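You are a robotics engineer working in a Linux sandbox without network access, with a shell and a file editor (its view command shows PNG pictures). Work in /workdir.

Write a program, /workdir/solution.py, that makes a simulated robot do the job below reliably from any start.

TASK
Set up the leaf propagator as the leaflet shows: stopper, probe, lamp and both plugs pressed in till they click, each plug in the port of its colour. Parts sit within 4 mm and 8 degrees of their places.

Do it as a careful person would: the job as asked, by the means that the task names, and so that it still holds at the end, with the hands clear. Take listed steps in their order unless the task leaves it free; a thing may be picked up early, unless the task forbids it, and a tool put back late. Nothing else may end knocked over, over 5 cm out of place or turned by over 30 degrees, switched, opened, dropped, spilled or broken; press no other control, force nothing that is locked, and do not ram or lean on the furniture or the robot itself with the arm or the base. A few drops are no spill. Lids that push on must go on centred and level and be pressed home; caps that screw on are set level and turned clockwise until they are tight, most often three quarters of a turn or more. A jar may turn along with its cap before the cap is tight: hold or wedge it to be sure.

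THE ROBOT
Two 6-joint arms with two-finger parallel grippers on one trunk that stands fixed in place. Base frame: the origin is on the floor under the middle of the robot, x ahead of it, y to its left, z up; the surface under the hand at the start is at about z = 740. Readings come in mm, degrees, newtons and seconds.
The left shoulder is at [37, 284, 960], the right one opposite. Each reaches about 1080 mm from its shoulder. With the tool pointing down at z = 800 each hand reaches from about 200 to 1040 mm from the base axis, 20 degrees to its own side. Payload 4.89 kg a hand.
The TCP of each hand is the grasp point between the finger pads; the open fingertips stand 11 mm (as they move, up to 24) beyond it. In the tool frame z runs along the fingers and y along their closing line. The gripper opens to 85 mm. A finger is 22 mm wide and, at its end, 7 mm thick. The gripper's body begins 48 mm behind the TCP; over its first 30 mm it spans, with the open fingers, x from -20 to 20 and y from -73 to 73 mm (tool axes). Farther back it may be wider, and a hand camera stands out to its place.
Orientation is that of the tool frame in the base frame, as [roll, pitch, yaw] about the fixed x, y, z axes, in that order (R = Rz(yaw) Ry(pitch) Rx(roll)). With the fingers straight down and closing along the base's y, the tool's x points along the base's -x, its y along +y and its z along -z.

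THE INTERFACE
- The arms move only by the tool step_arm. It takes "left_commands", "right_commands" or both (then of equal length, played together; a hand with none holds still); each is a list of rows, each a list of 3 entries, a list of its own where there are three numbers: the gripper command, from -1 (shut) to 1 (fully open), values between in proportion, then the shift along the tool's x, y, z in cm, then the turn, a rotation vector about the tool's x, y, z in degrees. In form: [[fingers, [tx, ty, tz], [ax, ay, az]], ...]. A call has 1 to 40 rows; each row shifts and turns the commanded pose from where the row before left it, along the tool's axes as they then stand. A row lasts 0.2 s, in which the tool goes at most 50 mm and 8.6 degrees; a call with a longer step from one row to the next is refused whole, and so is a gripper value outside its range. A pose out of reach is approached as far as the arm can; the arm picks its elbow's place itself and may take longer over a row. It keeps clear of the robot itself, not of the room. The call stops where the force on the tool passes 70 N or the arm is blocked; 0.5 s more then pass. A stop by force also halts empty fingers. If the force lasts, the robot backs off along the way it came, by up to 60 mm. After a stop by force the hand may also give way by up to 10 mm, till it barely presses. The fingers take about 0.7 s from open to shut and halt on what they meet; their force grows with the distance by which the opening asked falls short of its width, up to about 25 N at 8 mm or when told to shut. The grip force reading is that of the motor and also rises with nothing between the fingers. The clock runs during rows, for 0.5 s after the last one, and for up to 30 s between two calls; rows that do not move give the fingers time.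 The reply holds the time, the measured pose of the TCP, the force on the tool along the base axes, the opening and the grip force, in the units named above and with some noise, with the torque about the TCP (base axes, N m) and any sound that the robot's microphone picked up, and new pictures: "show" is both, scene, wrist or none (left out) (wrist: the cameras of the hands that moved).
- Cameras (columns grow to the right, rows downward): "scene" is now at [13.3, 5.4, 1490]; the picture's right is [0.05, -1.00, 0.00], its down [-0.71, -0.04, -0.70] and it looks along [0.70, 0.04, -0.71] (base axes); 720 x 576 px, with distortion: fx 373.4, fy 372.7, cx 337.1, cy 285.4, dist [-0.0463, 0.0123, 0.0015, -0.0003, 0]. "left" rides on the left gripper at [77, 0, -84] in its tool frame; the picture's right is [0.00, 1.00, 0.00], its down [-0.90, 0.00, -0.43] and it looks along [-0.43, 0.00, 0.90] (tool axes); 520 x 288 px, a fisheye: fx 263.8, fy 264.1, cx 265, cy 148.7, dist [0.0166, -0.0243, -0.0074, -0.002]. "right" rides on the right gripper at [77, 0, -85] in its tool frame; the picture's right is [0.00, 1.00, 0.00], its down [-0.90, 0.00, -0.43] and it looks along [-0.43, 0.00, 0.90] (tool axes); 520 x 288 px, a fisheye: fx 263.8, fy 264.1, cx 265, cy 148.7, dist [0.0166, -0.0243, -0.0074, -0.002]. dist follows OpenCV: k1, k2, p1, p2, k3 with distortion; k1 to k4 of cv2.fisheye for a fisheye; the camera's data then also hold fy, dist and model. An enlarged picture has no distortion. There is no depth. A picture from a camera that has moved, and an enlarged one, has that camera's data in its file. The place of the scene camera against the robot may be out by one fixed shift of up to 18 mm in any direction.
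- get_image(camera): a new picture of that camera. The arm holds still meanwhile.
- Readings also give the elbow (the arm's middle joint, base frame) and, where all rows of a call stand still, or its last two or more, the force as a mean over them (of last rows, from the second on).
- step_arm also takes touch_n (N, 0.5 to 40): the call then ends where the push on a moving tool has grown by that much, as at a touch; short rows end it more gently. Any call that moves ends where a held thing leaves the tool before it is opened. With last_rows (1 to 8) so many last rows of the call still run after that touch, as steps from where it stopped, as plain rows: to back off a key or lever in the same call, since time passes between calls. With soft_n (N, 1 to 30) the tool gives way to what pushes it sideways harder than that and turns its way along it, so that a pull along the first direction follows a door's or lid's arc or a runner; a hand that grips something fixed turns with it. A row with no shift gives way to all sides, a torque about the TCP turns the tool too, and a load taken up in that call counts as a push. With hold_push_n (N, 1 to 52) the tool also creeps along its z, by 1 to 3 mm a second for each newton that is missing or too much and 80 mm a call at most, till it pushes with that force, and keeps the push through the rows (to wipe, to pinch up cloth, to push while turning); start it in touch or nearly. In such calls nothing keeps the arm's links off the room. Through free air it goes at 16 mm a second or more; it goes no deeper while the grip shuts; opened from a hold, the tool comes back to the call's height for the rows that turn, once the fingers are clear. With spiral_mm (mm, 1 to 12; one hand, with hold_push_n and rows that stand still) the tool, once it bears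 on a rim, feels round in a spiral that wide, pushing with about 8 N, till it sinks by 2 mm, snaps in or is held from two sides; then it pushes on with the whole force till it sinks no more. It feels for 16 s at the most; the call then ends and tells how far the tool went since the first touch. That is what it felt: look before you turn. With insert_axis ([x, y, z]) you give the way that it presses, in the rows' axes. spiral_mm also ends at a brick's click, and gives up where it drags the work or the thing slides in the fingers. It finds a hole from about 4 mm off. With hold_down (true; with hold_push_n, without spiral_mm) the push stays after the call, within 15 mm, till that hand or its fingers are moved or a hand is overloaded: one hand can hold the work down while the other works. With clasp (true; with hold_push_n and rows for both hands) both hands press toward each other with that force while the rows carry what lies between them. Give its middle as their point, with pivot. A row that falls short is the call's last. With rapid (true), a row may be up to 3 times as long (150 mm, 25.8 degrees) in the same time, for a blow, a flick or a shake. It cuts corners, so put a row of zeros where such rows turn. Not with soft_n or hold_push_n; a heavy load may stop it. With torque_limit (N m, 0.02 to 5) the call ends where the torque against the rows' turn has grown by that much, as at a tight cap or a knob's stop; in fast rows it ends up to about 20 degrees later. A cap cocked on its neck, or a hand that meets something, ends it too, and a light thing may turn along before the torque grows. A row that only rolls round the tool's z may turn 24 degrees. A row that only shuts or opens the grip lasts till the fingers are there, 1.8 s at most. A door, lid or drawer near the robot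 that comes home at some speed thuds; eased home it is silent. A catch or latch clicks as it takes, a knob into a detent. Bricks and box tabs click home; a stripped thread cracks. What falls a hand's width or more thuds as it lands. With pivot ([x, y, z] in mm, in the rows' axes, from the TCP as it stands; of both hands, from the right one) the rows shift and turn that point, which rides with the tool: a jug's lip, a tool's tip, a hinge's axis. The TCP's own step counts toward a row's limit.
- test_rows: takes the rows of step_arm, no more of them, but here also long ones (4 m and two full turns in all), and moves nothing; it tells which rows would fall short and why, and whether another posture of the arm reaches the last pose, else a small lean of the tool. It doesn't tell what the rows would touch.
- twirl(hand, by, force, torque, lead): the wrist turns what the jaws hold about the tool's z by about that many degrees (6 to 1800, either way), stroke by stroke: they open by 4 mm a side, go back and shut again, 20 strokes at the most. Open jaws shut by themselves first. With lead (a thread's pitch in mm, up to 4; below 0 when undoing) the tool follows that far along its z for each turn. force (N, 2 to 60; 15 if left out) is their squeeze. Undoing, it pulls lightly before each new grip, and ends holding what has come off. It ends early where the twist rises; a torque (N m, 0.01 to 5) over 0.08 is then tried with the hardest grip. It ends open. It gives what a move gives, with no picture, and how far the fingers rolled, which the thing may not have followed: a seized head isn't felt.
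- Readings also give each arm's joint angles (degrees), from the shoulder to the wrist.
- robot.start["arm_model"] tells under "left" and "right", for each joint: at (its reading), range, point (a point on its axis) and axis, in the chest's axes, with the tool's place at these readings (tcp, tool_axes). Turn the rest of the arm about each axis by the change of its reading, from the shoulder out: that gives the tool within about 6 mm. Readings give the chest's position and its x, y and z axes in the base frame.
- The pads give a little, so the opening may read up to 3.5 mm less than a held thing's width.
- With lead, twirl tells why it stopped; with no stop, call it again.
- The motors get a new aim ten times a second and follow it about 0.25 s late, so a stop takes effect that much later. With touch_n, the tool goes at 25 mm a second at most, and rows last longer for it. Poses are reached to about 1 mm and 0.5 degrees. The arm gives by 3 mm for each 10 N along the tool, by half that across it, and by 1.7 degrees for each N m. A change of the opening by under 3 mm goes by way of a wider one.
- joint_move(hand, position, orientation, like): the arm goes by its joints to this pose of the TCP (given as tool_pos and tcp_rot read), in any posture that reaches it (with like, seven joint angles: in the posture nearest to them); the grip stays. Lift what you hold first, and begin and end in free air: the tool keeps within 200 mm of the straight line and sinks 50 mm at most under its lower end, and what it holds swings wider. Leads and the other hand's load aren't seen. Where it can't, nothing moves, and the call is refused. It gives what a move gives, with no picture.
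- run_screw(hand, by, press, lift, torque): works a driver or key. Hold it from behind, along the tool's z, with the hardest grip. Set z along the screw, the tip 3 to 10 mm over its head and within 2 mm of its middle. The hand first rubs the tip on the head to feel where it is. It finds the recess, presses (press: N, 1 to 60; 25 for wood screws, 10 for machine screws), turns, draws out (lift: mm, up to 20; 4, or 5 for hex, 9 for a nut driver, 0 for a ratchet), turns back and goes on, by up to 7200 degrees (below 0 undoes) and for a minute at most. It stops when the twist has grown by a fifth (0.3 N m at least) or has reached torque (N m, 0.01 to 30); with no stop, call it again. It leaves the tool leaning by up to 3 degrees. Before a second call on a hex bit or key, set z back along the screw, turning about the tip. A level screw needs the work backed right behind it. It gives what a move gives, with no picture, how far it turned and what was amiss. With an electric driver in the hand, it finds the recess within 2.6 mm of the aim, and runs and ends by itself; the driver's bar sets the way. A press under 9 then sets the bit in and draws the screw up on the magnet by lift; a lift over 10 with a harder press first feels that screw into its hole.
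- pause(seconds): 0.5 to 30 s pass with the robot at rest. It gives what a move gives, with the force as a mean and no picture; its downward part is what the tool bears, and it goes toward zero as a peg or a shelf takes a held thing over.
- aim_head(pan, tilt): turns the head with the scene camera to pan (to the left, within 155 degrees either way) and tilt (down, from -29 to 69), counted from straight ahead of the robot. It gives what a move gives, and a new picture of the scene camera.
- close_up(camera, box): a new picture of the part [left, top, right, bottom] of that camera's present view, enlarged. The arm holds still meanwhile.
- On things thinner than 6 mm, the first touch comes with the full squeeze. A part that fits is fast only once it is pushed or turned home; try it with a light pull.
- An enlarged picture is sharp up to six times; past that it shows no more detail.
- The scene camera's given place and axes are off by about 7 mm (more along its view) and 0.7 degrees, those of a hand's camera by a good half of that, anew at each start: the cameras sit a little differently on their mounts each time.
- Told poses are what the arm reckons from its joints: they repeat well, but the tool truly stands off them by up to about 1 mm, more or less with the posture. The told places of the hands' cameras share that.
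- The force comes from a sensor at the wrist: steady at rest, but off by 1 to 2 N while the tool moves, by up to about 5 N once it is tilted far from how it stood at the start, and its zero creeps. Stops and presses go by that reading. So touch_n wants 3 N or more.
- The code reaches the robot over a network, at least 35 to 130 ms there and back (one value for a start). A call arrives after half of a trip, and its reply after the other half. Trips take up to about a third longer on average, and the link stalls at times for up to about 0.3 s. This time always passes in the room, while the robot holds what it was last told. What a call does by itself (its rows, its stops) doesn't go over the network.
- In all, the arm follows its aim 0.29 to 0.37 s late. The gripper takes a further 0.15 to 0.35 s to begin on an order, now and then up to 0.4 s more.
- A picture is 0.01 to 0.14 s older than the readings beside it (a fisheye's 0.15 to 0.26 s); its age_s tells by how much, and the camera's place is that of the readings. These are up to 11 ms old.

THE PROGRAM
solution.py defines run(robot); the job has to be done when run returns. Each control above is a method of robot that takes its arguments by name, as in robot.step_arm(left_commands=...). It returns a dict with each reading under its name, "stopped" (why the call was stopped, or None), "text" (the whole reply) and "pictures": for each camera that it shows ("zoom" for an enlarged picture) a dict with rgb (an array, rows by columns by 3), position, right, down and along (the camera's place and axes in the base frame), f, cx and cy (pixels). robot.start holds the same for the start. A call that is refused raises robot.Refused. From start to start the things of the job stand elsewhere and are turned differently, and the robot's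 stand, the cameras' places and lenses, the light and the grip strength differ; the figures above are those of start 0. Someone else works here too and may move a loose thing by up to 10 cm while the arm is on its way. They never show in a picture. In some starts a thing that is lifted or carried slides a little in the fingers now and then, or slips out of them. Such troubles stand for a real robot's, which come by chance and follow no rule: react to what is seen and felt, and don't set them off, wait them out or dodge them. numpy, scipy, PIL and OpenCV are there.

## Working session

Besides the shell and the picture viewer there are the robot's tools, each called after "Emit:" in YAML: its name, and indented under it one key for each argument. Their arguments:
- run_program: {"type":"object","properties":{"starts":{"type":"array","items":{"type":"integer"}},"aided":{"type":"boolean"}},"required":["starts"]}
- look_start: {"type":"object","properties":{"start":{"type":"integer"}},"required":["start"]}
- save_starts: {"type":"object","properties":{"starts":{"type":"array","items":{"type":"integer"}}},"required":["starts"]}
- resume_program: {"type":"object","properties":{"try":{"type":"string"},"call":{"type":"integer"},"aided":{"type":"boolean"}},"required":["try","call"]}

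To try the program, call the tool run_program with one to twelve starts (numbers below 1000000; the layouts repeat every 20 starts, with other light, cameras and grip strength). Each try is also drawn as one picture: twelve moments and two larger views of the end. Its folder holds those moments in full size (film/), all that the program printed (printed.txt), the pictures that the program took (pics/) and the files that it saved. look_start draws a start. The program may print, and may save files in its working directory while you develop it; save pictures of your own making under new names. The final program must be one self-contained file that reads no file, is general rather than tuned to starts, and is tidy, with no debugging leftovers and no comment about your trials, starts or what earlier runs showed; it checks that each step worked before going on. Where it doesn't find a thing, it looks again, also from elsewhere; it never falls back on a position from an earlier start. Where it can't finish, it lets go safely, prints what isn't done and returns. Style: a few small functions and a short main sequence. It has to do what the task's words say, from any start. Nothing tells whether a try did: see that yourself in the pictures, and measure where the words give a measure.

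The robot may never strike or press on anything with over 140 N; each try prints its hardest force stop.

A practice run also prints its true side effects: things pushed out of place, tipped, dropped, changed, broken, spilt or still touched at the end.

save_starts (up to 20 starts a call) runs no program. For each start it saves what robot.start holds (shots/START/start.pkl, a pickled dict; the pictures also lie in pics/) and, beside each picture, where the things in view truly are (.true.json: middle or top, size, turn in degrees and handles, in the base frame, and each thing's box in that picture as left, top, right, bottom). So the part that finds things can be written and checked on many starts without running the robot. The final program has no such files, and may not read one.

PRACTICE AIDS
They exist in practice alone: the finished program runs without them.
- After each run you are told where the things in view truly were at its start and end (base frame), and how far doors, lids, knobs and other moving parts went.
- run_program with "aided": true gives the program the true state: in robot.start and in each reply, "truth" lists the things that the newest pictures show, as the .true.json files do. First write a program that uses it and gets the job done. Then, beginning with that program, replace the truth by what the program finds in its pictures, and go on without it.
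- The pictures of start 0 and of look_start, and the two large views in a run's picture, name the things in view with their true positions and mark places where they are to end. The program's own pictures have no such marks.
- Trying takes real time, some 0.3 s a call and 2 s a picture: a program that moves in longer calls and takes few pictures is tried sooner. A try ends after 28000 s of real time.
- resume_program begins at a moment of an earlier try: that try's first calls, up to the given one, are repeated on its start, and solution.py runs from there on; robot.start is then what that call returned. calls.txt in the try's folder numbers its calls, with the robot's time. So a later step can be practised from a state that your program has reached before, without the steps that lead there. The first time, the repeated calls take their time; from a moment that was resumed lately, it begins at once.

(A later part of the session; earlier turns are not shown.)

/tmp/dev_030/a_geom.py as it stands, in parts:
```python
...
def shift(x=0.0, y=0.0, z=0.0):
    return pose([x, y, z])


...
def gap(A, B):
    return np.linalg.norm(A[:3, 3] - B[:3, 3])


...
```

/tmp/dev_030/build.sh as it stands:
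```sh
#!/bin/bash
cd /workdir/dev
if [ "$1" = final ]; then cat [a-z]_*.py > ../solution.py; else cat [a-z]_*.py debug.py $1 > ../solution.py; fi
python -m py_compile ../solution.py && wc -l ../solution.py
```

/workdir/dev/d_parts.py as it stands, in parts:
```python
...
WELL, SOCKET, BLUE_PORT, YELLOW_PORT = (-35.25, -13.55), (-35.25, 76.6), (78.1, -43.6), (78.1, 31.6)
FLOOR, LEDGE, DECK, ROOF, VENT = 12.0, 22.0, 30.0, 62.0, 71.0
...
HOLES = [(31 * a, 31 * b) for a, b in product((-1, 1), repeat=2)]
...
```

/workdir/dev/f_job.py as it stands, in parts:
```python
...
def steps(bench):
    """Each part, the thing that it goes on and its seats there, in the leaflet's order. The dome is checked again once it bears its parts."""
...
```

```bash
cd /workdir/dev; wc -l *.py; cat f_job.py; cat t22.py
```

```text
   150 a_geom.py
   244 b_see.py
   193 c_arm.py
   248 d_parts.py
    97 debug.py
    36 e1.py
    28 e2.py
    30 e3.py
   264 e_bench.py
   384 f_job.py
    56 lib.py
    48 m1.py
    55 m2.py
    21 m3.py
    16 m4.py
    17 pics.py
    10 rep.py
    12 sheet.py
    23 t1.py
    20 t10.py
    19 t11.py
    10 t12.py
    19 t13.py
    19 t14.py
    17 t15.py
    16 t16.py
     9 t17.py
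    10 t18.py
    11 t19.py
    36 t2.py
    23 t20.py
    10 t21.py
    11 t22.py
    17 t3.py
    30 t4.py
    11 t5.py
     9 t6.py
    20 t7.py
    13 t8.py
     9 t9.py
     6 v1.py
    41 x0.py
  2318 total
# ---------------------------------------------------------------- the job

@dataclass
class Plan:
    """Which arm takes a part, how the part then sits in its hand, its width there, the opening before, and where it goes."""
    arm: Arm
    held: np.ndarray
    width: float
    opening: float
    goal: np.ndarray


def lean(T):
    return angle(T[:3, 2], -UP)


def grasps(bench, arm, part):
    """The arm's clear ways of taking the part: cost, the part's pose in the hand, its width there and the opening before."""
    obstacles, covers = bench.obstacles(arm, part), bench.boxes(part)
    slacks = (20, 7) if not (part.lying and part.tied) else (8, 18) if part.failures > 3 and part.failures % 3 else (8,)
    for (tips, width), slack in product(part.holds(), slacks):
        held = inv(tips @ shift(z=-tip(width)))
        T = part.pose @ inv(held)
        if lean(T) < 62:
            cost = arm.crowding([T, T @ shift(z=-30), T @ shift(z=-HOVER), shift(z=part.depth + 30) @ T], hand(width + slack), obstacles)
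            cost += 3 * hidden((T @ shift(z=-HOVER) @ MOUNT)[:3, 3], part.middle[None], covers)[0]
            cost += isinstance(part, Peg) * max(0, 30 - angle(apply(inv(held), MOUNT[:3, 3]), UP)) / 5
            cost += 10 * (part.tangled and tips[2, 3] > part.lead) + RANDOM.uniform(0, part.failures)
            cost += sum(0.5 + 2 * np.allclose(held, old.held) for old in part.missed if old.arm is arm)
            if cost < np.inf:
                yield cost + lean(T) / 20 + abs(arm.roll(T)) / 300 + 50 / slack + width / 10, held, width, width + slack


def plan(bench, part, goals):
    """The plan that takes the part to one of the goals (each with a cost) with the most room, or None."""
    options = []
    for rank, arm in enumerate(bench.by_nearness(part.middle)):
        for (cost, held, *widths), (extra, goal) in product(grasps(bench, arm, part), goals):
            A, B = part.pose @ inv(held), goal @ inv(held)
            if lean(B) < 80:
                twist = np.arccos(np.clip((np.trace(goal[:3, :3].T @ part.pose[:3, :3]) - 1) / 2, -1, 1))
                cost += extra + 2 * rank + twist / 2 + lean(B) / 20 + (abs(arm.roll(B)) + 2 * abs(arm.roll(B) - arm.roll(A))) / 300
                options.append((cost, Plan(arm, held, *widths, goal)))
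    least, best, obstacles = np.inf, None, {arm: bench.obstacles(arm, part) for arm in bench.arms}
    for cost, way in sorted(options, key=first)[:1500]:
        if cost < least:
            T = way.goal @ inv(way.held)
            cost += way.arm.crowding([T, T @ shift(z=-60), shift(z=part.depth + 30) @ T], hand(way.width + 9), obstacles[way.arm])
            least, best = min((least, best), (cost, way), key=first)
    return best


def confirm(bench, arm, part):
    """Makes sure that the part is still where it was seen, and refines its pose."""
    view = arm.look(part.middle, part.size + 20).behind(bench.boxes(part))
    (T, share), (joint, joint_share) = part.settle(part.pose, view), part.settle(part.pose, *part.views, view)
    moved = np.linalg.norm(apply(T @ inv(part.pose), part.middle) - part.middle)
    agreed = joint_share > max(share - 0.1, SURE)
    if not agreed and (share < 0.35 or moved > 6):
        raise Trouble(f"the {part.name} is not where it was")
    part.pose, part.views = (joint, (*part.views, view)) if agreed or moved < 2.5 else (T, (view,))


def pick(bench, part, way):
    """Takes the part and lifts it."""
    arm = way.arm

    def grasp(short=0):
        return part.pose @ inv(way.held) @ shift(z=-short)

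    part.missed += (way,)
    arm.grip(way.opening)
    bench.travel(arm, grasp(HOVER))
    confirm(bench, arm, part)
    if not part.tangled and part.failures % 8 < 2 and part.snagged(part.views[-1]):
        part.tangled = True
        raise Trouble(f"the {part.name} has its lead in the fingers' way")
    try:
        arm.reach(grasp(40))
        arm.reach(grasp(), stride=10, touch_n=6)
        confirm(bench, arm, part)
        if gap(arm.pose, grasp()) > 2:
            arm.reach(grasp(), stride=2, touch_n=6)
        x, _, z = (inv(arm.pose) @ grasp())[:3, 3]
        arm.grip(0)
        if not min(map(second, part.holds())) - 5 < arm.width < way.width + (5 if part.tied and part.failures > 2 else 2.5):
            raise Trouble(f"the fingers did not close on the {part.name}")
    except Trouble:
        let_go(bench, arm)
        raise
    arm.load, arm.held, part.missed, part.tangled = part, shift(x, 0, z) @ way.held, (), False
    arm.reach(shift(z=part.depth + 30) @ arm.pose, stride=8)


def in_hand(arm, view):
    """How well the held part fits the view, and its pose in the hand: as it was taken or, if that doesn't fit, as it has slid."""
    part, pinch = arm.load, arm.pose @ shift(z=tip(arm.width) - 10)
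    plain, points = [(points, "any") for points, _ in part.shapes], corners(part.boxes)
    askew = isinstance(part, Peg) and part.lying  # a peg that is taken by its end may swing between the pads

    def settle(start, move, sliding):
        T = pinch @ move @ inv(pinch) @ start
        sigma = np.array([1.5, 0.4, 1.5, 0.4, 2, 0.4]) * (1 if sliding else min(1, part.size / 70)) + askew * np.array([0, 0.3, 0, 2.5, 0, 2.5])
        for shapes, reach in [(part.shapes, 5)] * sliding + [(plain, 1.5 + part.size / 40)]:
            T, share = fit([view], shapes, T, sigma, reach, inv(T) @ pinch)
        slid = np.linalg.norm(apply(T, points) - apply(start, points), axis=1).mean()
        return share - 0.1 * sliding - slid / (40 + part.size), T

    swings = [nudge(np.r_[0, 0, 0, a * arm.held[:3, 0]]) for a in (0, -5, 5)[:3 if askew else 1]]
    found = [max((settle(arm.pose @ arm.held, swing, False) for swing in swings), key=first)]
    share, T = found[0]
    if share < 0.65 * min(1, len(outline(view, inv(view.pose) @ T, plain)[0]) / 20):
        found += [settle(T, shift(x, 0, z) @ turn("y", a), True) for x, z, a in product((0, -6, 6), (0, -6, 6, 12), (0, -10, 10, -22, 22))]
    share, T = max(found, key=first)
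    return share, inv(arm.pose) @ T


def take_aim(bench, arm, holder, target):
    """Looks at how the part sits in the fingers, and at the thing that it is to go into."""
    part = arm.load
    middle = apply(arm.pose @ arm.held @ inv(part.pose), part.middle)
    view = arm.look((apply(target, part.depth * UP * (not part.clicks)) + middle) / 2, part.size + 35)
    pads = placed(arm.pose, fingers(arm.width - 3))
    share, held = in_hand(arm, view.behind(pads).ignoring(placed(target, [block(22, 22, -9, 1)] * isinstance(part, Peg))))
    if share > 0.35:
        arm.held = held
    view = view.behind(bench.boxes(holder) + placed(arm.pose @ arm.held, part.boxes))
    T, share = fit([view], holder.shapes, holder.pose, [1.5, 1.5, 0.3, 0.1, 0.1, 0.5], 2.5)
    if share > 0.4:
        holder.pose = T


def push(arm, force, **options):
    """Pushes straight down."""
    arm.step([STILL] * 5, hold_push_n=force, insert_axis=(-arm.pose[2, :3]).tolist(), **options)


def sweep(bench, arm, centre, direction):
    """Brushes over a hole in the base with the tip of the held part, to push aside a lead that lies there."""
    poses = [pose(apply(turn("z", direction), [x, 0, z])) @ centre for x, z in ((-12, 5), (-12, 1), (25, 1), (25, 5), (0, 5))]
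    if arm.crowding(poses, arm.cloud, bench.obstacles(arm, bench.base)) < np.inf:
        arm.go(*poses, stride=4, touch_n=4)
        arm.reach(poses[-1], stride=4)


def insert(bench, arm, holder, goal):
    """Puts the held part into its place on the holder, presses it till it clicks if it is to, and lets go."""
    part, seat, link = arm.load, inv(holder.pose) @ goal, bench.link
    clicks = part.clicks and holder is not bench.block

    def over(height):
        return shift(z=height) @ holder.pose @ seat @ inv(arm.held)

    def height():
        return arm.pose[2, 3] - over(0)[2, 3]

    bench.travel(arm, over(part.depth + 30))
    latched = link.latched
    for attempt in range(3):
        take_aim(bench, arm, holder, holder.pose @ seat)
        if arm.crowding([over(4), over(part.depth + 20)], hand(round(arm.width)), bench.obstacles(arm)) == np.inf:
            raise Trouble(f"the {part.name} has turned too far in the fingers")
        arm.reach(over(part.depth + 20), over(part.depth + 5), stride=10)
        if part.tries and clicks and holder is bench.base:
            sweep(bench, arm, over(part.depth), 90 * part.tries)
        part.tries += clicks
        arm.go(over(-3), stride=2, touch_n=4)
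        entered = height() < (part.depth / 2 if clicks else 2)
        if arm.holding and link.latched <= latched and not entered:
            push(arm, 20 if clicks else 8, spiral_mm=4 + 2 * attempt)
        elif arm.holding and link.latched <= latched and clicks:
            arm.go(over(-6), stride=1, touch_n=15)
        if not arm.holding:
            break
        if link.latched > latched or entered or (attempt or not clicks) and -4 < height() < 2 + attempt:
            let_go(bench, arm)
            part.fast = link.latched > latched
            return
        arm.reach(shift(z=part.depth + 30 - height()) @ arm.pose, stride=10)
    raise Trouble(f"the {part.name} did not go in")


def set_down(bench, arm, goal):
    """Lowers the held part till it touches, at the goal if there is a way there, and lets go."""
    part, target = arm.load, goal @ inv(arm.held)
    with suppress(Trouble):
        if arm.holding:
            bench.travel(arm, shift(z=part.depth + 30) @ target)
            arm.reach(shift(z=part.depth + 10) @ target, stride=10)
    if arm.holding:
        arm.go(shift(z=TABLE - arm.pose[2, 3]) @ arm.pose, stride=3, touch_n=4)
    if arm.holding and part.clicks and goal[2, 2] > 0.9 and 5 < gap(arm.pose, target) < part.depth + 5:
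        push(arm, 8, spiral_mm=8)
    let_go(bench, arm)


def let_go(bench, arm):
    """Opens the fingers a little and draws the hand back. If a lead may lie on the fingers, it points them down to shed it."""
    part = arm.load
    if part:
        part.pose = arm.pose @ arm.held
        if not arm.holding:
            part.pose[2, 3] = TABLE
    arm.load = None
    arm.grip(max(arm.opening, arm.width + 9))
    here, obstacles, ways = arm.pose, bench.obstacles(arm), [(1000, [arm.pose @ shift(z=-60)])]
    if part in bench.pegs and part.tied and lean(here) > 30:
        plumb = nudge(np.r_[0, 0, 0, lean(here) * unit(np.cross(UP, here[:3, 2]))])[:3, :3] @ here[:3, :3]
        for back, rise in product((25, 40, 60), (10, 30, 60)):
            A = here @ shift(z=-back)
            B = pose(A[:3, 3] + rise * UP, plumb)
            ways.append(((back + rise) / 10 + arm.crowding(arm.path(A, B), arm.cloud, obstacles), [A, B, shift(z=40) @ B]))
    arm.go(*min(ways, key=first)[1], stride=20 if ways[1:] else 10)


def press_home(bench, part):
    """Presses on top of a part that stands in its place, with the shut fingers."""
    top = apply(part.pose, corners(part.boxes)[:, 2].max() * UP)
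    arm = bench.by_nearness(top)[0]
    poses = [pose(top + (tip(0) + 10) * UP) @ turn("z", yaw) @ DOWN for yaw in range(0, 360, 30)]
    above = min(poses, key=lambda T: arm.crowding([shift(z=-12) @ T], hand(0), bench.obstacles(arm, part)) + abs(arm.roll(T)) / 100)
    arm.grip(0)
    bench.travel(arm, above)
    latched = bench.link.latched
    if arm.go(shift(z=-16) @ above, stride=2, touch_n=4):
        push(arm, 25)
    arm.go(shift(z=40) @ arm.pose, stride=10)
    part.fast = part.fast or bench.link.latched > latched


def in_place(part, goal):
    tilt, twist = angle(part.pose[:3, 2], UP), angle(goal[:3, 0], part.pose[:3, 0])
    return gap(part.pose, goal) < 3 and tilt < min(np.degrees(3 / part.size) + 1, 7) and (twist < 4 or isinstance(part, Peg))


def started(part, goal):
    """Whether the part stands in its hole, though perhaps not all the way down."""
    x, y, z = (part.pose - goal)[:3, 3]
    return np.hypot(x, y) < 3.5 and -3 < z < part.depth - 4 and angle(part.pose[:3, 2], UP) < min(np.degrees(4 / part.size) + 2, 10)


def draw_out(bench, peg):
    """Bears lightly on a lying peg that no grasp can reach and draws it away from what stands beside it."""
    middle, boxes, across = apply(peg.pose, peg.length / 2 * UP), bench.boxes(peg), unit(np.cross(peg.pose[:3, 2], UP))
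    away = max((across, -across), key=lambda way: distance((middle + 20 * way)[None], boxes)[0])
    spots = [pose(middle + peg.width / 2 * UP + out * away) @ turn("z", heading(away)) for out in (0, 3)]
    arm = bench.by_nearness(middle)[0]
    cost, T = min(((arm.crowding([T, shift(z=40) @ T, pose(35 * away) @ T], hand(0), bench.obstacles(arm, peg)) + abs(arm.roll(T)) / 100, T)
                   for T in from_above(spots, range(0, 360, 90), (0, -15, 15, -30, 30), -tip(0))), key=first)
    if cost == np.inf:
        raise Trouble(f"no way to take the {peg.name}")
    arm.grip(0)
    bench.travel(arm, shift(z=40) @ T)
    arm.reach(shift(z=8) @ T, stride=10)
    arm.go(shift(z=-5) @ T, stride=1, touch_n=3)
    arm.go(pose(35 * away) @ arm.pose, stride=3, touch_n=12)
    arm.go(shift(z=40) @ arm.pose, stride=10)


def haul(bench, arm, part):
    """With the other end of its lead in the hand, lifts a part out of a tight corner and lowers it onto a free spot."""
    spare, obstacles = min(bench.spare(part), key=first)[1], bench.obstacles(arm)
    above = [pose([*xy, TABLE + SPAN + 165], arm.pose[:3, :3]) for xy in np.linspace(part.middle[:2], spare[:2, 3], 20)]
    above = [T for T in above if arm.crowding([T], hand(0), obstacles) < 3]
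    if above and not arm.go(above[0], above[-1], shift(z=-160) @ above[-1], stride=10, touch_n=6):
        part.pose = spare


def carry(bench, part, holder, goals, hauling=False):
    """Takes the part to one of its places or, if it lies too awkwardly for that, lays it out anew."""
    direct = not part.tangled and plan(bench, part, [(0, goal) for goal in goals])
    way = direct or plan(bench, part, bench.spare(part))
    nearer = part is bench.probe and too_short(bench, part.tied, goals[0]) and part.failures < 3
    if nearer or part is bench.probe and not way:
        return park(bench, part.tied, nearer, hauling=not way)
    if part is bench.lamp and in_the_way(bench, bench.blue_plug, goals[0]) and part.failures < 3:
        return park(bench, bench.blue_plug, True)
    if not way and part in bench.pegs and part.lying:
        return draw_out(bench, part)
    if not way:
        raise Trouble(f"no way to take the {part.name}")
    try:
        pick(bench, part, way)
        if hauling:
            haul(bench, way.arm, part.tied)
        if direct:
            insert(bench, way.arm, holder, way.goal)
        elif part.tied:  # high up, the lead hangs free and can't wind round the fingers
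            for T in (way.arm.pose, way.goal @ inv(way.held)):
                bench.travel(way.arm, shift(z=max(TABLE + 140 - T[2, 3], 0)) @ T)
    finally:
        if way.arm.load:
            set_down(bench, way.arm, part.pose if direct else way.goal)


def park(bench, plug, nearer, hauling=False):
    """Takes a plug and puts it in the parts block's spare hole, which is nearer to the base, or back where it stood."""
    bench.inspect(bench.block)
    bench.find(plug)
    hole = bench.block.pose @ shift(*SPARE_HOLE)
    hole = hole if (nearer or plug.lying) and bench.vacant(plug, hole) else plug.pose
    carry(bench, plug, bench.block, [hole @ turn("z", spin) for spin in plug.spins()], hauling)


def too_short(bench, plug, goal):
    """Whether the plug's lead would not reach the goal unless the plug is parked nearer."""
    hole = bench.block.pose @ shift(*SPARE_HOLE)
    return plug.pose is not None and bench.vacant(plug, hole) and gap(plug.pose, goal) > max(SPAN, gap(hole, goal) + 30)


def in_the_way(bench, plug, goal):
    """Whether the plug's lead may run across the goal unless the plug is parked."""
    hole = bench.block.pose @ shift(*SPARE_HOLE)
    return plug.pose is not None and bench.vacant(plug, hole) and gap(plug.pose, hole) > 20 and angle(*((T - plug.tied.pose)[:2, 3] for T in (plug.pose, goal))) < 65


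def install(bench, part, holder, seats):
    """Puts a part in one of its seats, and tries again until it is heard to click or seen to be there."""
    presses, patience = 0, 30
    while patience > 0:
        goals = [holder.pose @ seat @ turn("z", spin) for seat in seats for spin in part.spins()
                 if all(gap(holder.pose @ seat, other.pose) > 10 for other in bench.standing(part) if other.fast and other.name == part.name)]
        try:
            bench.find(part)
            seated = any(in_place(part, goal) for goal in goals)
            part.fast = seated and (part.fast or not part.clicks)
            if part.clicks and presses < 2 and any(started(part, goal) for goal in goals):
                presses += 1
                press_home(bench, part)
            elif not part.fast:
                presses = 0
                carry(bench, part, holder, goals)
        except Trouble as trouble:
            print(f"Trying again: {trouble}")
            part.failures += 1
            if part.failures % 4 == 3:
                bench.follow_base()
        if part.fast:
            return
        patience -= 8 if part.pose is None else 1
    raise Trouble(f"the {part.name} could not be put in its place")


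def steps(bench):
    """Each part, the thing that it goes on and its seats there, in the leaflet's order. The dome is checked again once it bears its parts."""
    return [(bench.grid, bench.base, [shift(*WELL, FLOOR)]),
            *((cell, bench.grid, [shift(*hole) for hole in HOLES]) for cell in bench.cells),
            (bench.dome, bench.base, [shift(*WELL, LEDGE)]),
            (bench.stopper, bench.dome, [shift(-40, 0, VENT)]),
            (bench.probe, bench.dome, [shift(40, 0, VENT)]),
            (bench.dome, bench.base, [shift(*WELL, LEDGE)]),
            (bench.lamp, bench.base, [shift(*SOCKET, DECK)]),
            (bench.blue_plug, bench.base, [shift(*BLUE_PORT, DECK)]),
            (bench.yellow_plug, bench.base, [shift(*YELLOW_PORT, DECK)])]


def get_ready(bench):
    """Surveys the bench, calibrates both hands' cameras and looks closely at what stands about the parts block."""
    bench.survey()
    for arm in bench.arms:
        if not any(bench.calibrate(arm, rolls) for rolls in ((-65, 0, 65), (100, 30, -40), (-100, -30, 40))):
            raise Trouble(f"the {arm.side} camera does not show the base clearly")
    bench.inspect(bench.block)
    for part in [bench.lamp, *bench.pegs]:
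        with suppress(Trouble):
            bench.find(part)


def run(robot):
    bench = Bench(robot)
    try:
        get_ready(bench)
        for step in steps(bench):
            install(bench, *step)
        catches = [step for step in steps(bench) if step[0].clicks]
        for step in catches:
            if bench.link.latched < len(catches):  # one of them was heard to spring open again
                install(bench, *step)
    except Trouble as trouble:
        print(f"Stopped: {trouble}")
    for arm in bench.arms:
        with suppress(Trouble):
            bench.travel(arm, arm.rest)
    print("Not done:", ", ".join(part.name for part in dict.fromkeys(map(first, steps(bench))) if not part.fast) or "nothing")
from lib import *
v,b,part,d=load('031_start163',351); print('dome',[(round(o,2),show(T)) for o,T in b.matches(b.dome,v,[b.dome.pose])[:1]],show(b.base.pose@shift(*WELL,LEDGE)))
v,b,part,d=load('027_start132',209)
p=b.blue_plug; p.pose=shift(785,-446,747)@turn('z',-116)@LYING@shift(z=-6.5); b.probe.pose=b.dome.pose@shift(40,0,VENT)
print(plan(b,p,b.spare(p)) is not None, distance(p.middle[None],b.boxes(p)))
for a in b.arms:
    a.go=a.reach=lambda *g,**k: print(g[-1][:3,3],g[-1][:3,2],g[-1][:3,0],k); a.grip=lambda o:0
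b.travel=lambda a,T: print('travel',a.side,T[:3,3])
draw_out(b,p)
g=b.dome.pose@shift(40,0,VENT); b.probe.pose=shift(1,0,8)@g; print(started(b.probe,g))
b.lamp.pose=g; print(started(b.lamp,g))
```

```bash
cd /workdir/dev; cat e_bench.py
```

```text
# ---------------------------------------------------------------- the bench: what stands where, and ways through it

OVERVIEW = [([620, 270, TABLE], 400), ([680, -20, TABLE], 300), ([680, -340, TABLE], 420)]
SURE = 0.55


class Bench:
    def __init__(self, robot):
        self.link = Link(robot)
        self.arms = [Arm(self.link, side) for side in ("left", "right")]
        self.base, self.grid, self.dome, self.lamp = base_part(), grid_part(), dome_part(), lamp_part()
        self.cells, self.furniture = [cell_part() for _ in HOLES], furniture()
        self.block = self.furniture[0]
        self.stopper = Peg("stopper", "red", 18.8, 16, [(9, 0), (9, 11)])
        self.probe = Peg("probe", "blue", 16, 30, [(9, 0), (9, 16), (3.5, 24)], lead=13)
        self.blue_plug, self.yellow_plug = (Peg(f"{colour} plug", colour, 14, 26, [(5, 0), (5, 10), (3, 13)], lead=12) for colour in ("blue", "yellow"))
        for a, b in ((self.probe, self.blue_plug), (self.lamp, self.yellow_plug)):
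            a.tied, b.tied = b, a
        self.pegs = [self.stopper, self.yellow_plug, self.blue_plug, self.probe]
        self.things = [self.base, *self.furniture, self.grid, self.dome, self.lamp, *self.cells, *self.pegs]
        self.views = []

    def standing(self, *but):
        """All that is known to stand on the bench."""
        but = (*but, *(arm.load for arm in self.arms))
        if any(arm.load is self.dome for arm in self.arms):
            but += tuple(peg for peg in (self.stopper, self.probe) if peg.fast)
        return [thing for thing in self.things if thing.pose is not None and thing not in but]

    def boxes(self, *but):
        return [b for thing in self.standing(*but) for b in placed(thing.pose, thing.boxes)]

    def obstacles(self, arm, *but):
        other = next(other for other in self.arms if other is not arm)
        return self.boxes(*but) + [block(4000, 4000, 0, TABLE), *placed(pose(other.rest[:3, 3]), [block(220, 160, -20, 400)])]

    def floor(self, part):
        """A function that gives, for points, the height of what the part would rest on there."""
        heights = np.full((1400, 1800), TABLE, np.float32)
        tops = [corners([(middle, half - [1, 1, 0])]) for middle, half in self.boxes(part, self.lamp, *self.pegs, *self.furniture[1:])]
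        for points in sorted(tops, key=lambda points: points[:, 2].max()):
            cv2.fillConvexPoly(heights, cv2.convexHull((points[:, 1::-1] + [900, 0]).astype(np.int32)), float(np.sort(points[:, 2])[4:].mean()))
        return lambda points: heights[points[..., 0].astype(int).clip(0, 1399), (points[..., 1] + 900).astype(int).clip(0, 1799)]

    def by_nearness(self, point):
        return sorted(self.arms, key=lambda arm: np.linalg.norm(arm.shoulder - point))

    def travel(self, arm, goal):
        """Takes the hand to the goal by the shortest clear way: straight, over things or round them on the near side."""
        for other in self.arms:
            if other is not arm and gap(other.pose, other.rest) > 20:
                self.travel(other, other.rest)
        obstacles, load, cloud = self.obstacles(arm), arm.load, arm.cloud
        if np.abs(arm.pose - goal)[:3, :3].max() < 0.02 and gap(arm.pose, goal) < 2:
            return
        if arm.crowding([arm.pose], cloud, obstacles) == np.inf:
            exits = (T for far in (10, 30, 60, 100) for T in (arm.pose @ shift(z=-far), shift(z=far) @ arm.pose))
            arm.go(next((T for T in exits if arm.crowding([T], cloud, obstacles) < np.inf), arm.pose), stride=10, touch_n=8)
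        here = arm.pose
        low, high = sorted((here[2, 3], goal[2, 3]))
        levels = [*np.arange(low + 40, high, 60), *(high + rise for rise in (0, 30, 70, 120, 180, 260))]
        routes = [[goal]] + [[shift(-back, 0, level - T[2, 3]) @ T for T, back in zip((here, goal), backs)] + [goal]
                             for level in levels for backs in product((0, 60, 120, 200, 300), repeat=2)]
        lengths = [sum(map(gap, [here] + route, route)) / 100 for route in routes]
        if load and load.tied and load.tied.pose is not None:
            lengths += np.array([max(SPAN, *(gap(T @ arm.held, load.tied.pose) for T in route)) / 8 for route in routes])
        least, best = np.inf, None
        for length, route in sorted(zip(lengths, routes), key=first):
            if length < least:
                poses = [T for A, B in zip([here] + route, route) for T in arm.path(A, B, 25) if gap(T, here) > 1 or T is goal]
                cost = length + arm.crowding(poses, cloud, obstacles)
                least, best = min((least, best), (cost, route), key=first)
        if best is None:
            raise Trouble(f"no clear way for the {arm.side} hand")
        arm.reach(*(T for before, T in zip([here] + best, best) if gap(T, before) > 1 or not np.allclose(T, before, atol=0.02) or T is goal),
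                  stride=25 if load else 45, **{"touch_n": 14} if load and load.tied else {})

    def viewpoints(self, arm, centre, ranges, but=None, roll=0):
        """Poses of the hand from which its camera sees the centre, the best first. A lying peg is best seen from the side."""
        obstacles, covers, cloud, found = self.obstacles(arm), self.boxes(self.dome, but is not self.lamp and but), hand(OPEN), []
        marks = centre + np.array([(20 * a, 20 * b, 0) for a, b in SIDES + ((0, 0),)])
        for yaw, lean, away in product(range(0, 360, 20), (0, 20, -20), ranges):
            T = pose(centre) @ turn("z", yaw) @ DOWN @ turn("y", lean) @ pose(-away * MOUNT[:3, 2] - MOUNT[:3, 3])
            cost = 20 * arm.crowding([T], cloud, obstacles) + abs(arm.roll(T) - roll) / 60 + abs(lean) / 30 + away / 200
            if but in self.pegs and but.lying:
                cost -= 5 * abs((T @ MOUNT)[:3, 2] @ unit(np.cross(but.pose[:3, 2], UP)))
            if cost < np.inf:
                found.append((cost + 6 * hidden((T @ MOUNT)[:3, 3], marks, covers).mean(), T))
        return [T for _, T in sorted(found, key=first)]

    def visit(self, centre, ranges, but=None, roll=0, arms=None):
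        """Brings a hand's camera to see the centre and returns that arm."""
        for arm in arms or self.by_nearness(centre):
            for T in self.viewpoints(arm, centre, ranges, but, roll)[:3]:
                with suppress(Trouble):
                    self.travel(arm, T)
                    return arm
        raise Trouble("no hand can get a view")

    def overview(self):
        for arm in self.arms:
            self.travel(arm, arm.rest)
        self.views = self.link.overview(OVERVIEW)
        return self.views

    def guesses(self, part, view):
        """Lists of poses that the part may have in the view: first standing on the bench, then in any attitude."""
        yield [T for score, T in part.standing(view, 5 if part in self.cells else 1) if score > 0.2]
        if part.paint:
            known = [(apply(thing.pose, points), colour) for thing in self.standing(part) for points, colour in thing.shapes]
            yield hunt(view, part, self.floor(part), known)

    def vacant(self, part, T):
        """Whether nothing else is where the part would be."""
        return distance(apply(T, corners(part.boxes[:1]).mean(0, keepdims=True)), self.boxes(part, *self.furniture[1:]))[0] > 2

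    def odds(self, part, view, T, share):
        """The share of the part's outline that fits, less allowances for being cut off by the picture or lying oddly."""
        odd = (T[2, 2] < 0.9) * (0.05 + 0.15 * (T[2, 3] > TABLE + 25)) + 0.1 * (T[2, 2] < -0.9)
        return (share * min(1, 1.25 * view.inside(view.project(apply(T, part.feet))).mean()) - odd) * self.vacant(part, T)

    def matches(self, part, view, known=()):
        """How well the part fits the view in each of its likely poses, the best first."""
        view, found = view.behind(self.boxes(part)), []
        for bonus, poses in zip((0.1, 0.05, 0), chain([known], self.guesses(part, view))):
            found += [(self.odds(part, view, T, share + bonus), T) for T, share in (part.settle(T, view) for T in poses)]
            if any(odds > 0.8 for odds, _ in found):
                break
        return ranked(found)

    def mistaken(self, part, view, share, T):
        """Whether what fits the part at T is rather the peg at the other end of its lead. If so, that one's pose is set."""
        twin, known = part.tied, part.pose
        if part not in self.pegs or twin not in self.pegs or twin.fast or share > 0.9:
            return False
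        part.pose = None
        rivals = [other for odds, other in self.matches(twin, view) if odds > max(share + 0.03, SURE) and gap(other, T) < 25]
        part.pose = known
        if rivals:
            twin.pose, part.pose = rivals[0], None
        return bool(rivals)

    def recognise(self, part, view, least):
        """Sets the part's pose to the one that fits the view best; tells whether any does."""
        share, T = self.matches(part, view, [part.pose])[0]
        if share < least or self.mistaken(part, view, share, T):
            return False
        part.pose, part.views = T, (view.behind(self.boxes(part)),)
        part.orient(view)
        return True

    def check(self, arm, part):
        """Looks at the part from where the hand is, closely and if need be more widely; tells whether it is there."""
        if self.recognise(part, arm.look(part.middle, part.size + 20), SURE):
            return True
        return (part.pose is not None and self.recognise(part, arm.look(part.middle, part.size + 120), 0.35)
                and self.recognise(part, arm.look(part.middle, part.size + 20), SURE))

    def inspect(self, part):
        """Goes to look at the part where it is thought to be; tells whether it is there."""
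        with suppress(Trouble):
            return self.check(self.visit(part.middle, (190 + part.size, 260 + part.size), part), part)
        return False

    def spot(self, part, views):
        """Up to three places where the part may be in wide views, the likeliest first."""
        found = [(score, T) for view in views for score, T in part.standing(view, 5 if part in self.cells else 1)
                 if not part.paint or score > 0.25 and self.vacant(part, T)]
        places = []
        for score, T in ranked(found or [item for view in views for item in self.matches(part, view) if item[0] > 0.3]):
            if all(gap(T, other) > 2 * part.size for other in places):
                places.append(T)
        return places[:3]

    def traces(self, part):
        """Poses at which to look for the part: the last known one, then what wider and wider looks suggest."""
        near = next(thing.middle for thing in (part, self.block, self.base) if thing.pose is not None) * [1, 1, 0] + (TABLE + 20) * UP
        yield from self.spot(part, self.views)[:2] if part.pose is None else [part.pose]
        sweep = [self.base.pose[:3, 3] + [x, y, 0] for x, y in product((170, 0, -170), (-440, -220, 0, 220, 440))]
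        for k, centre in enumerate([near, near] + sorted(sweep, key=lambda spot: np.linalg.norm(spot - near))):
            with suppress(Trouble):
                yield from self.spot(part, [self.visit(centre, (340, 420), part, 100 * (-1) ** k).look(centre, 190)])[:2]
            if k == 0:
                yield from self.spot(part, self.overview())

    def find(self, part):
        """Finds the part's pose with a hand's camera."""
        if any(part.pose is not None and not part.lying and arm.sees(part.middle) and self.check(arm, part) for arm in self.arms):
            return
        for part.pose in self.traces(part):
            if self.inspect(part):
                return
        part.pose = None
        raise Trouble(f"the {part.name} is nowhere to be seen")

    def follow_base(self):
        """Looks whether the base has moved, and with it all that has been put on it."""
        before = self.base.pose
        if not self.inspect(self.base) or gap(self.base.pose, before) < 4:
            self.base.pose = before
        for thing in self.things:
            if thing.fast:
                thing.pose = self.base.pose @ inv(before) @ thing.pose

    def spare(self, part):
        """Poses for the part on a free spot of the bench nearby, each with a cost. A peg should point along its lead, drawn straight."""
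        spots, boxes = self.base.pose[:3, 3] + [(x, y, 20) for x in range(-260, 200, 20) for y in range(-420, 420, 20)], self.boxes(part)
        cost = np.linalg.norm(spots - part.middle, axis=1) / 200 + np.maximum(460 - spots[:, 0], 0) / 20 + RANDOM.uniform(0, part.failures / 2, len(spots))
        cost -= np.minimum(distance(spots, boxes) - part.size, 110) / 15 + np.minimum(distance(spots + 150 * UP, boxes), 220) / 30
        ahead, found = np.array([1.0, 0, 0]), []
        if part.tied and part.tied.pose is not None:
            slack = SPAN - 55 - np.linalg.norm((spots - part.tied.middle)[:, :2], axis=1)
            cost += np.maximum(slack / 50, -slack / 10)
            ahead = unit(ahead / 2 + unit(part.tied.middle - spots[cost.argmin()]))
        for (k, rest), yaw in product(enumerate(part.rests[part.clicks:3]), range(0, 360, 30)):
            T = turn("z", yaw) @ rest
            points = apply(T, part.feet)
            T = shift(*(spots[cost.argmin()] - points.mean(0))[:2], TABLE - points[:, 2].min()) @ T
            found.append((8 * (T[2, 2] < 0.9) * (1.6 + T[:3, 2] @ ahead), T))
        return found

    def correct_head(self, true, views=()):
        """Moves all that the head has seen so that the base comes to its true pose."""
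        change = true @ inv(self.base.pose)
        self.link.correction = change @ self.link.correction
        for seen in [*views, *(thing for thing in self.things if thing.pose is not None)]:
            seen.pose = change @ seen.pose

    def survey(self):
        """Finds roughly where everything stands, with the head's camera."""
        for arm in self.arms:
            arm.reach(arm.rest)
        views = self.overview()
        guesses = [(score, T, view) for view in views for score, T in self.base.standing(view)]
        score, T, view = max(guesses, key=lambda item: item[0] * item[2].f)
        if score < 0.5:
            raise Trouble("the base is nowhere to be seen")
        T = self.base.pose = fit([view], self.base.shapes, T, [15, 15, 15, 0.5, 0.5, 5], 10)[0]
        self.correct_head(shift(*T[:2, 3], TABLE) @ turn("z", heading(T[:, 0])), views)
        for thing in [*self.furniture, self.grid, self.dome, self.lamp, *self.cells]:
            thing.pose = next(iter(self.spot(thing, views[-1:] if thing in self.furniture else views)), None)
        for thing in self.furniture[:2]:
            thing.pose = thing.settle(thing.pose, views[-1])[0]

    def calibrate(self, arm, rolls):
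        """Finds how the camera sits on the hand, from its own fingers and from the base as seen from three sides."""
        centre, sights, points = apply(self.base.pose, DECK * UP), [], rect(226, 183, DECK)
        for roll in rolls:
            view = self.visit(centre, (330,), self.base, roll * arm.sign, [arm]).look(centre, 200).behind(self.boxes(self.base))
            seen = fit([view], self.base.shapes, self.base.standing(view)[0][1], [10, 10, 10, 1, 1, 3], 10)[0]
            sights.append((view, arm.pose, inv(view.pose) @ seen))
        mount, base, sigma = arm.mount, shift(*seen[:2, 3], TABLE) @ turn("z", heading(seen[:, 0])), [5, 5, 5, 0.6, 0.6, 0.6, 20, 20, 0.5, 0.02, 0.02, 3]
        x = least_squares(lambda x: np.concatenate([x / sigma, *((apply(T @ mount @ nudge(x[:6]) @ seen, points) - apply(base @ nudge(x[6:]), points)).ravel()
                                                                 for _, T, seen in sights)]), np.zeros(12), loss="soft_l1").x
        fingers_only = copy(view)
        fingers_only.covers = []
        for reach, extra in ((5, []), (2.5, [(fingers_only, OPEN_PADS, lambda x: inv(mount @ nudge(x[:6])))])):
            mount, base = mount @ nudge(x[:6]), base @ nudge(x[6:])
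            x, shares = align([(view, self.base.shapes, lambda x, T=T: inv(T @ mount @ nudge(x[:6])) @ base @ nudge(x[6:]))
                               for view, T, _ in sights] + extra, sigma, reach)
        if min(shares[:3]) > 0.5:
            arm.mount, arm.cast = mount @ nudge(x[:6]), tuple(np.mean([view.cast for view, *_ in sights], 0))
            self.correct_head(base @ nudge(x[6:]))
        return min(shares[:3]) > 0.5
```

```bash
cd /workdir/dev; python - <<'E'
import re
s=open('f_job.py').read()
old=s[s.index('def steps(bench):'):s.index('def get_ready')]
new='''def steps(bench):
    """Each part, the thing that it goes on and its seats there, in the leaflet's order."""
    dome = bench.dome, bench.base, [shift(*WELL, LEDGE)]
    yield bench.grid, bench.base, [shift(*WELL, FLOOR)]
    for cell in bench.cells:
        yield cell, bench.grid, [shift(*hole) for hole in HOLES]
    yield dome
    yield bench.stopper, bench.dome, [shift(-40, 0, VENT)]
    yield bench.probe, bench.dome, [shift(40, 0, VENT)]
    if bench.stopper.tries + bench.probe.tries > 2:  # drawing a peg out again may have lifted the dome
        yield dome
    for part, place in ((bench.lamp, SOCKET), (bench.blue_plug, BLUE_PORT), (bench.yellow_plug, YELLOW_PORT)):
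        yield part, bench.base, [shift(*place, DECK)]


'''
s=s.replace(old,new)
s=s.replace("return gap(part.pose, goal) < 3 and tilt","return gap(part.pose, goal) < (6 if part.fast and not part.clicks else 3) and tilt")
s=s.replace("for out in (0, 3)]","for out in (0, 2, 4, 6)]")
open('f_job.py','w').write(s)
E
cat c_arm.py | sed -n 1,193p | grep -n "def crowding" -A22; grep -n "def from_above" -A10 *.py; grep -n "^def hand" -A14 *.py; grep -n "^def fingers" -A8 *.py; grep -n "^def tip" -A4 *.py; ./build.sh dev >/dev/null 2>&1; timeout 100 python t22.py
```

```text
133:    def crowding(self, poses, cloud, obstacles):
134-        """How close the arm and the points on its tool come to obstacles; infinite if they touch or are out of reach."""
135-        joints = [self.joints(T) for T in poses]
136-        if any(places is None for places in joints):
137-            return np.inf
138-        spine = np.vstack([np.linspace(places[:-1], places[1:], 5).reshape(-1, 3) for places in joints])
139-        room = np.r_[distance(spine, obstacles) - np.resize([72, 70, 70, 60], len(spine)), distance(np.vstack([apply(T, cloud) for T in poses]), obstacles)]
140-        return np.exp(-room / 6).sum() if room.min() > 0 else np.inf
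141-
142-    def path(self, A, B, stride=45.0):
143-        """Poses on the straight way from A to B, with the wrist rolling within its range."""
144-        rolls = self.roll(A), self.roll(B)
145-        swing = max(abs(rolls[1] - rolls[0]) + angle(A[:3, 2], B[:3, 2]),
146-                    np.degrees(Rotation.from_matrix(A[:3, :3].T @ B[:3, :3]).magnitude()))
147-        count, poses = int(max(gap(A, B) / stride, swing / min(7.0, stride / 4))) + 1, []
148-        for t in np.arange(1, count) / count:
149-            position, pointing = A[:3, 3] * (1 - t) + B[:3, 3] * t, unit(A[:3, 2] * (1 - t) + B[:3, 2] * t)
150-            x = -self.wrist(position, pointing)[2]
151-            poses.append(pose(position, np.c_[x, np.cross(pointing, x), pointing]) @ turn("z", rolls[0] * (1 - t) + rolls[1] * t))
152-        return poses + [B]
153-
154-    def step(self, rows, **options):
155-        command = float(np.clip(self.opening / OPEN * 2 - 1, -1, 1))
d_parts.py:21:def from_above(tips, spins, leans, beyond=0):
d_parts.py-22-    """Poses of the fingertips that come down on each of the tip poses, or beyond it, turned and leaning in each way."""
d_parts.py-23-    return [T @ turn("z", spin) @ shift(z=11 * np.sin(np.radians(abs(lean))) / 2) @ DOWN @ turn("y", lean) @ shift(z=beyond)
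d_parts.py-24-            for T, spin, lean in product(tips, spins, leans)]
d_parts.py-25-
d_parts.py-26-
d_parts.py-27-@dataclass(eq=False)
d_parts.py-28-class Part:
d_parts.py-29-    """A thing on the bench. Its frame is upright, with the origin on the face that it rests on when it is in place."""
d_parts.py-30-    name: str
d_parts.py-31-    boxes: list
c_arm.py:38:def hand(width):
c_arm.py-39-    return skin(gripper(width))
c_arm.py-40-
c_arm.py-41-
c_arm.py-42-class Link:
c_arm.py-43-    """The robot, its latest readings, its head camera and the number of catches that have been heard to hold."""
c_arm.py-44-
c_arm.py-45-    def __init__(self, robot):
c_arm.py-46-        self.robot, self.state = robot, robot.start
c_arm.py-47-        self.correction, self.latched = np.eye(4), 0
c_arm.py-48-
c_arm.py-49-    def call(self, name, **arguments):
c_arm.py-50-        try:
c_arm.py-51-            self.state = {**self.state, "text": "", **getattr(self.robot, name)(**arguments)}
c_arm.py-52-        except self.robot.Refused as refusal:
--
lib.py:44:def hand_view(d,M):
lib.py-45-    v=View(d,covers=placed(d['tool'],gripper(d.get('width') or 85)[:-1])); v.pose=d['tool']@M; return v
lib.py-46-class Rob:
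lib.py-47-    def __init__(s,k=0): s.start=pickle.load(open(f'/workdir/shots/{k}/start.pkl','rb'))
lib.py-48-def load(run,n):
lib.py-49-    f=(glob.glob(f"/workdir/runs/{run}/v{n:03d}.pkl")+glob.glob(f"/workdir/runs/{run}*/v{n:03d}.pkl"))[0]; d=pickle.load(open(f,'rb'))
lib.py-50-    v=View(d,d['pose'],d['centre'],d['radius'],d['covers']); b=Bench(Rob())
lib.py-51-    for t,T in zip(b.things,d['poses']): t.pose=T
lib.py-52-    for a,(T,m,w,h,k) in zip(b.arms,d['arms']):
lib.py-53-        a.mount,a.held,a.load=m,h,(b.things[k] if k else None)
lib.py-54-        b.link.state={**b.link.state,a.side+'_tool_pos':T[:3,3],a.side+'_tcp_rot':Rotation.from_matrix(T[:3,:3]).as_euler('xyz',degrees=True),a.side+'_grip_width':w}
lib.py-55-    return v,b,b.things[d['part']],d
lib.py-56-def show(T): return f"{T[:3,3]} yaw {heading(T[:,0]):.1f} tilt {angle(T[:3,2],UP):.1f}"
c_arm.py:16:def fingers(width):
c_arm.py-17-    end, half = tip(width), width / 2
c_arm.py-18-    return [box((-x, x), (s * half, s * (half + y)), (end - far, end - near))
c_arm.py-19-            for s in (-1, 1) for x, y, near, far in ((8, 7, 0, 4), (11, 7, 3, 38), (8, 14, 20, 38), (19, 28, 38, 62))]
c_arm.py-20-
c_arm.py-21-
c_arm.py-22-def gripper(width):
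c_arm.py-23-    """The gripper and its camera as boxes in the tool frame."""
c_arm.py-24-    return fingers(width) + [box((-20, 20), (-60 - width / 6, 60 + width / 6), (-85, -42)),
c_arm.py:11:def tip(width):
c_arm.py-12-    """How far the fingertips stand beyond the TCP at this opening."""
c_arm.py-13-    return np.interp(width, [0, 15, 30, 45, 60, 85], [24.3, 24.4, 23.7, 21.8, 18.9, 11.0])
c_arm.py-14-
c_arm.py-15-
dome [(np.float64(0.78), '[631.3  -29.35 761.74] yaw -89.9 tilt 1.3')] [635.38 -29.42 762.19] yaw -89.9 tilt 0.0
False [5.53]Traceback (most recent call last):
  File "/workdir/dev/t22.py", line 9, in <module>
    draw_out(b,p)
    ~~~~~~~~^^^^^
  File "/workdir/dev/f_job.py", line 251, in draw_out
    raise Trouble(f"no way to take the {peg.name}")
lib.Trouble: no way to take the blue plug
```

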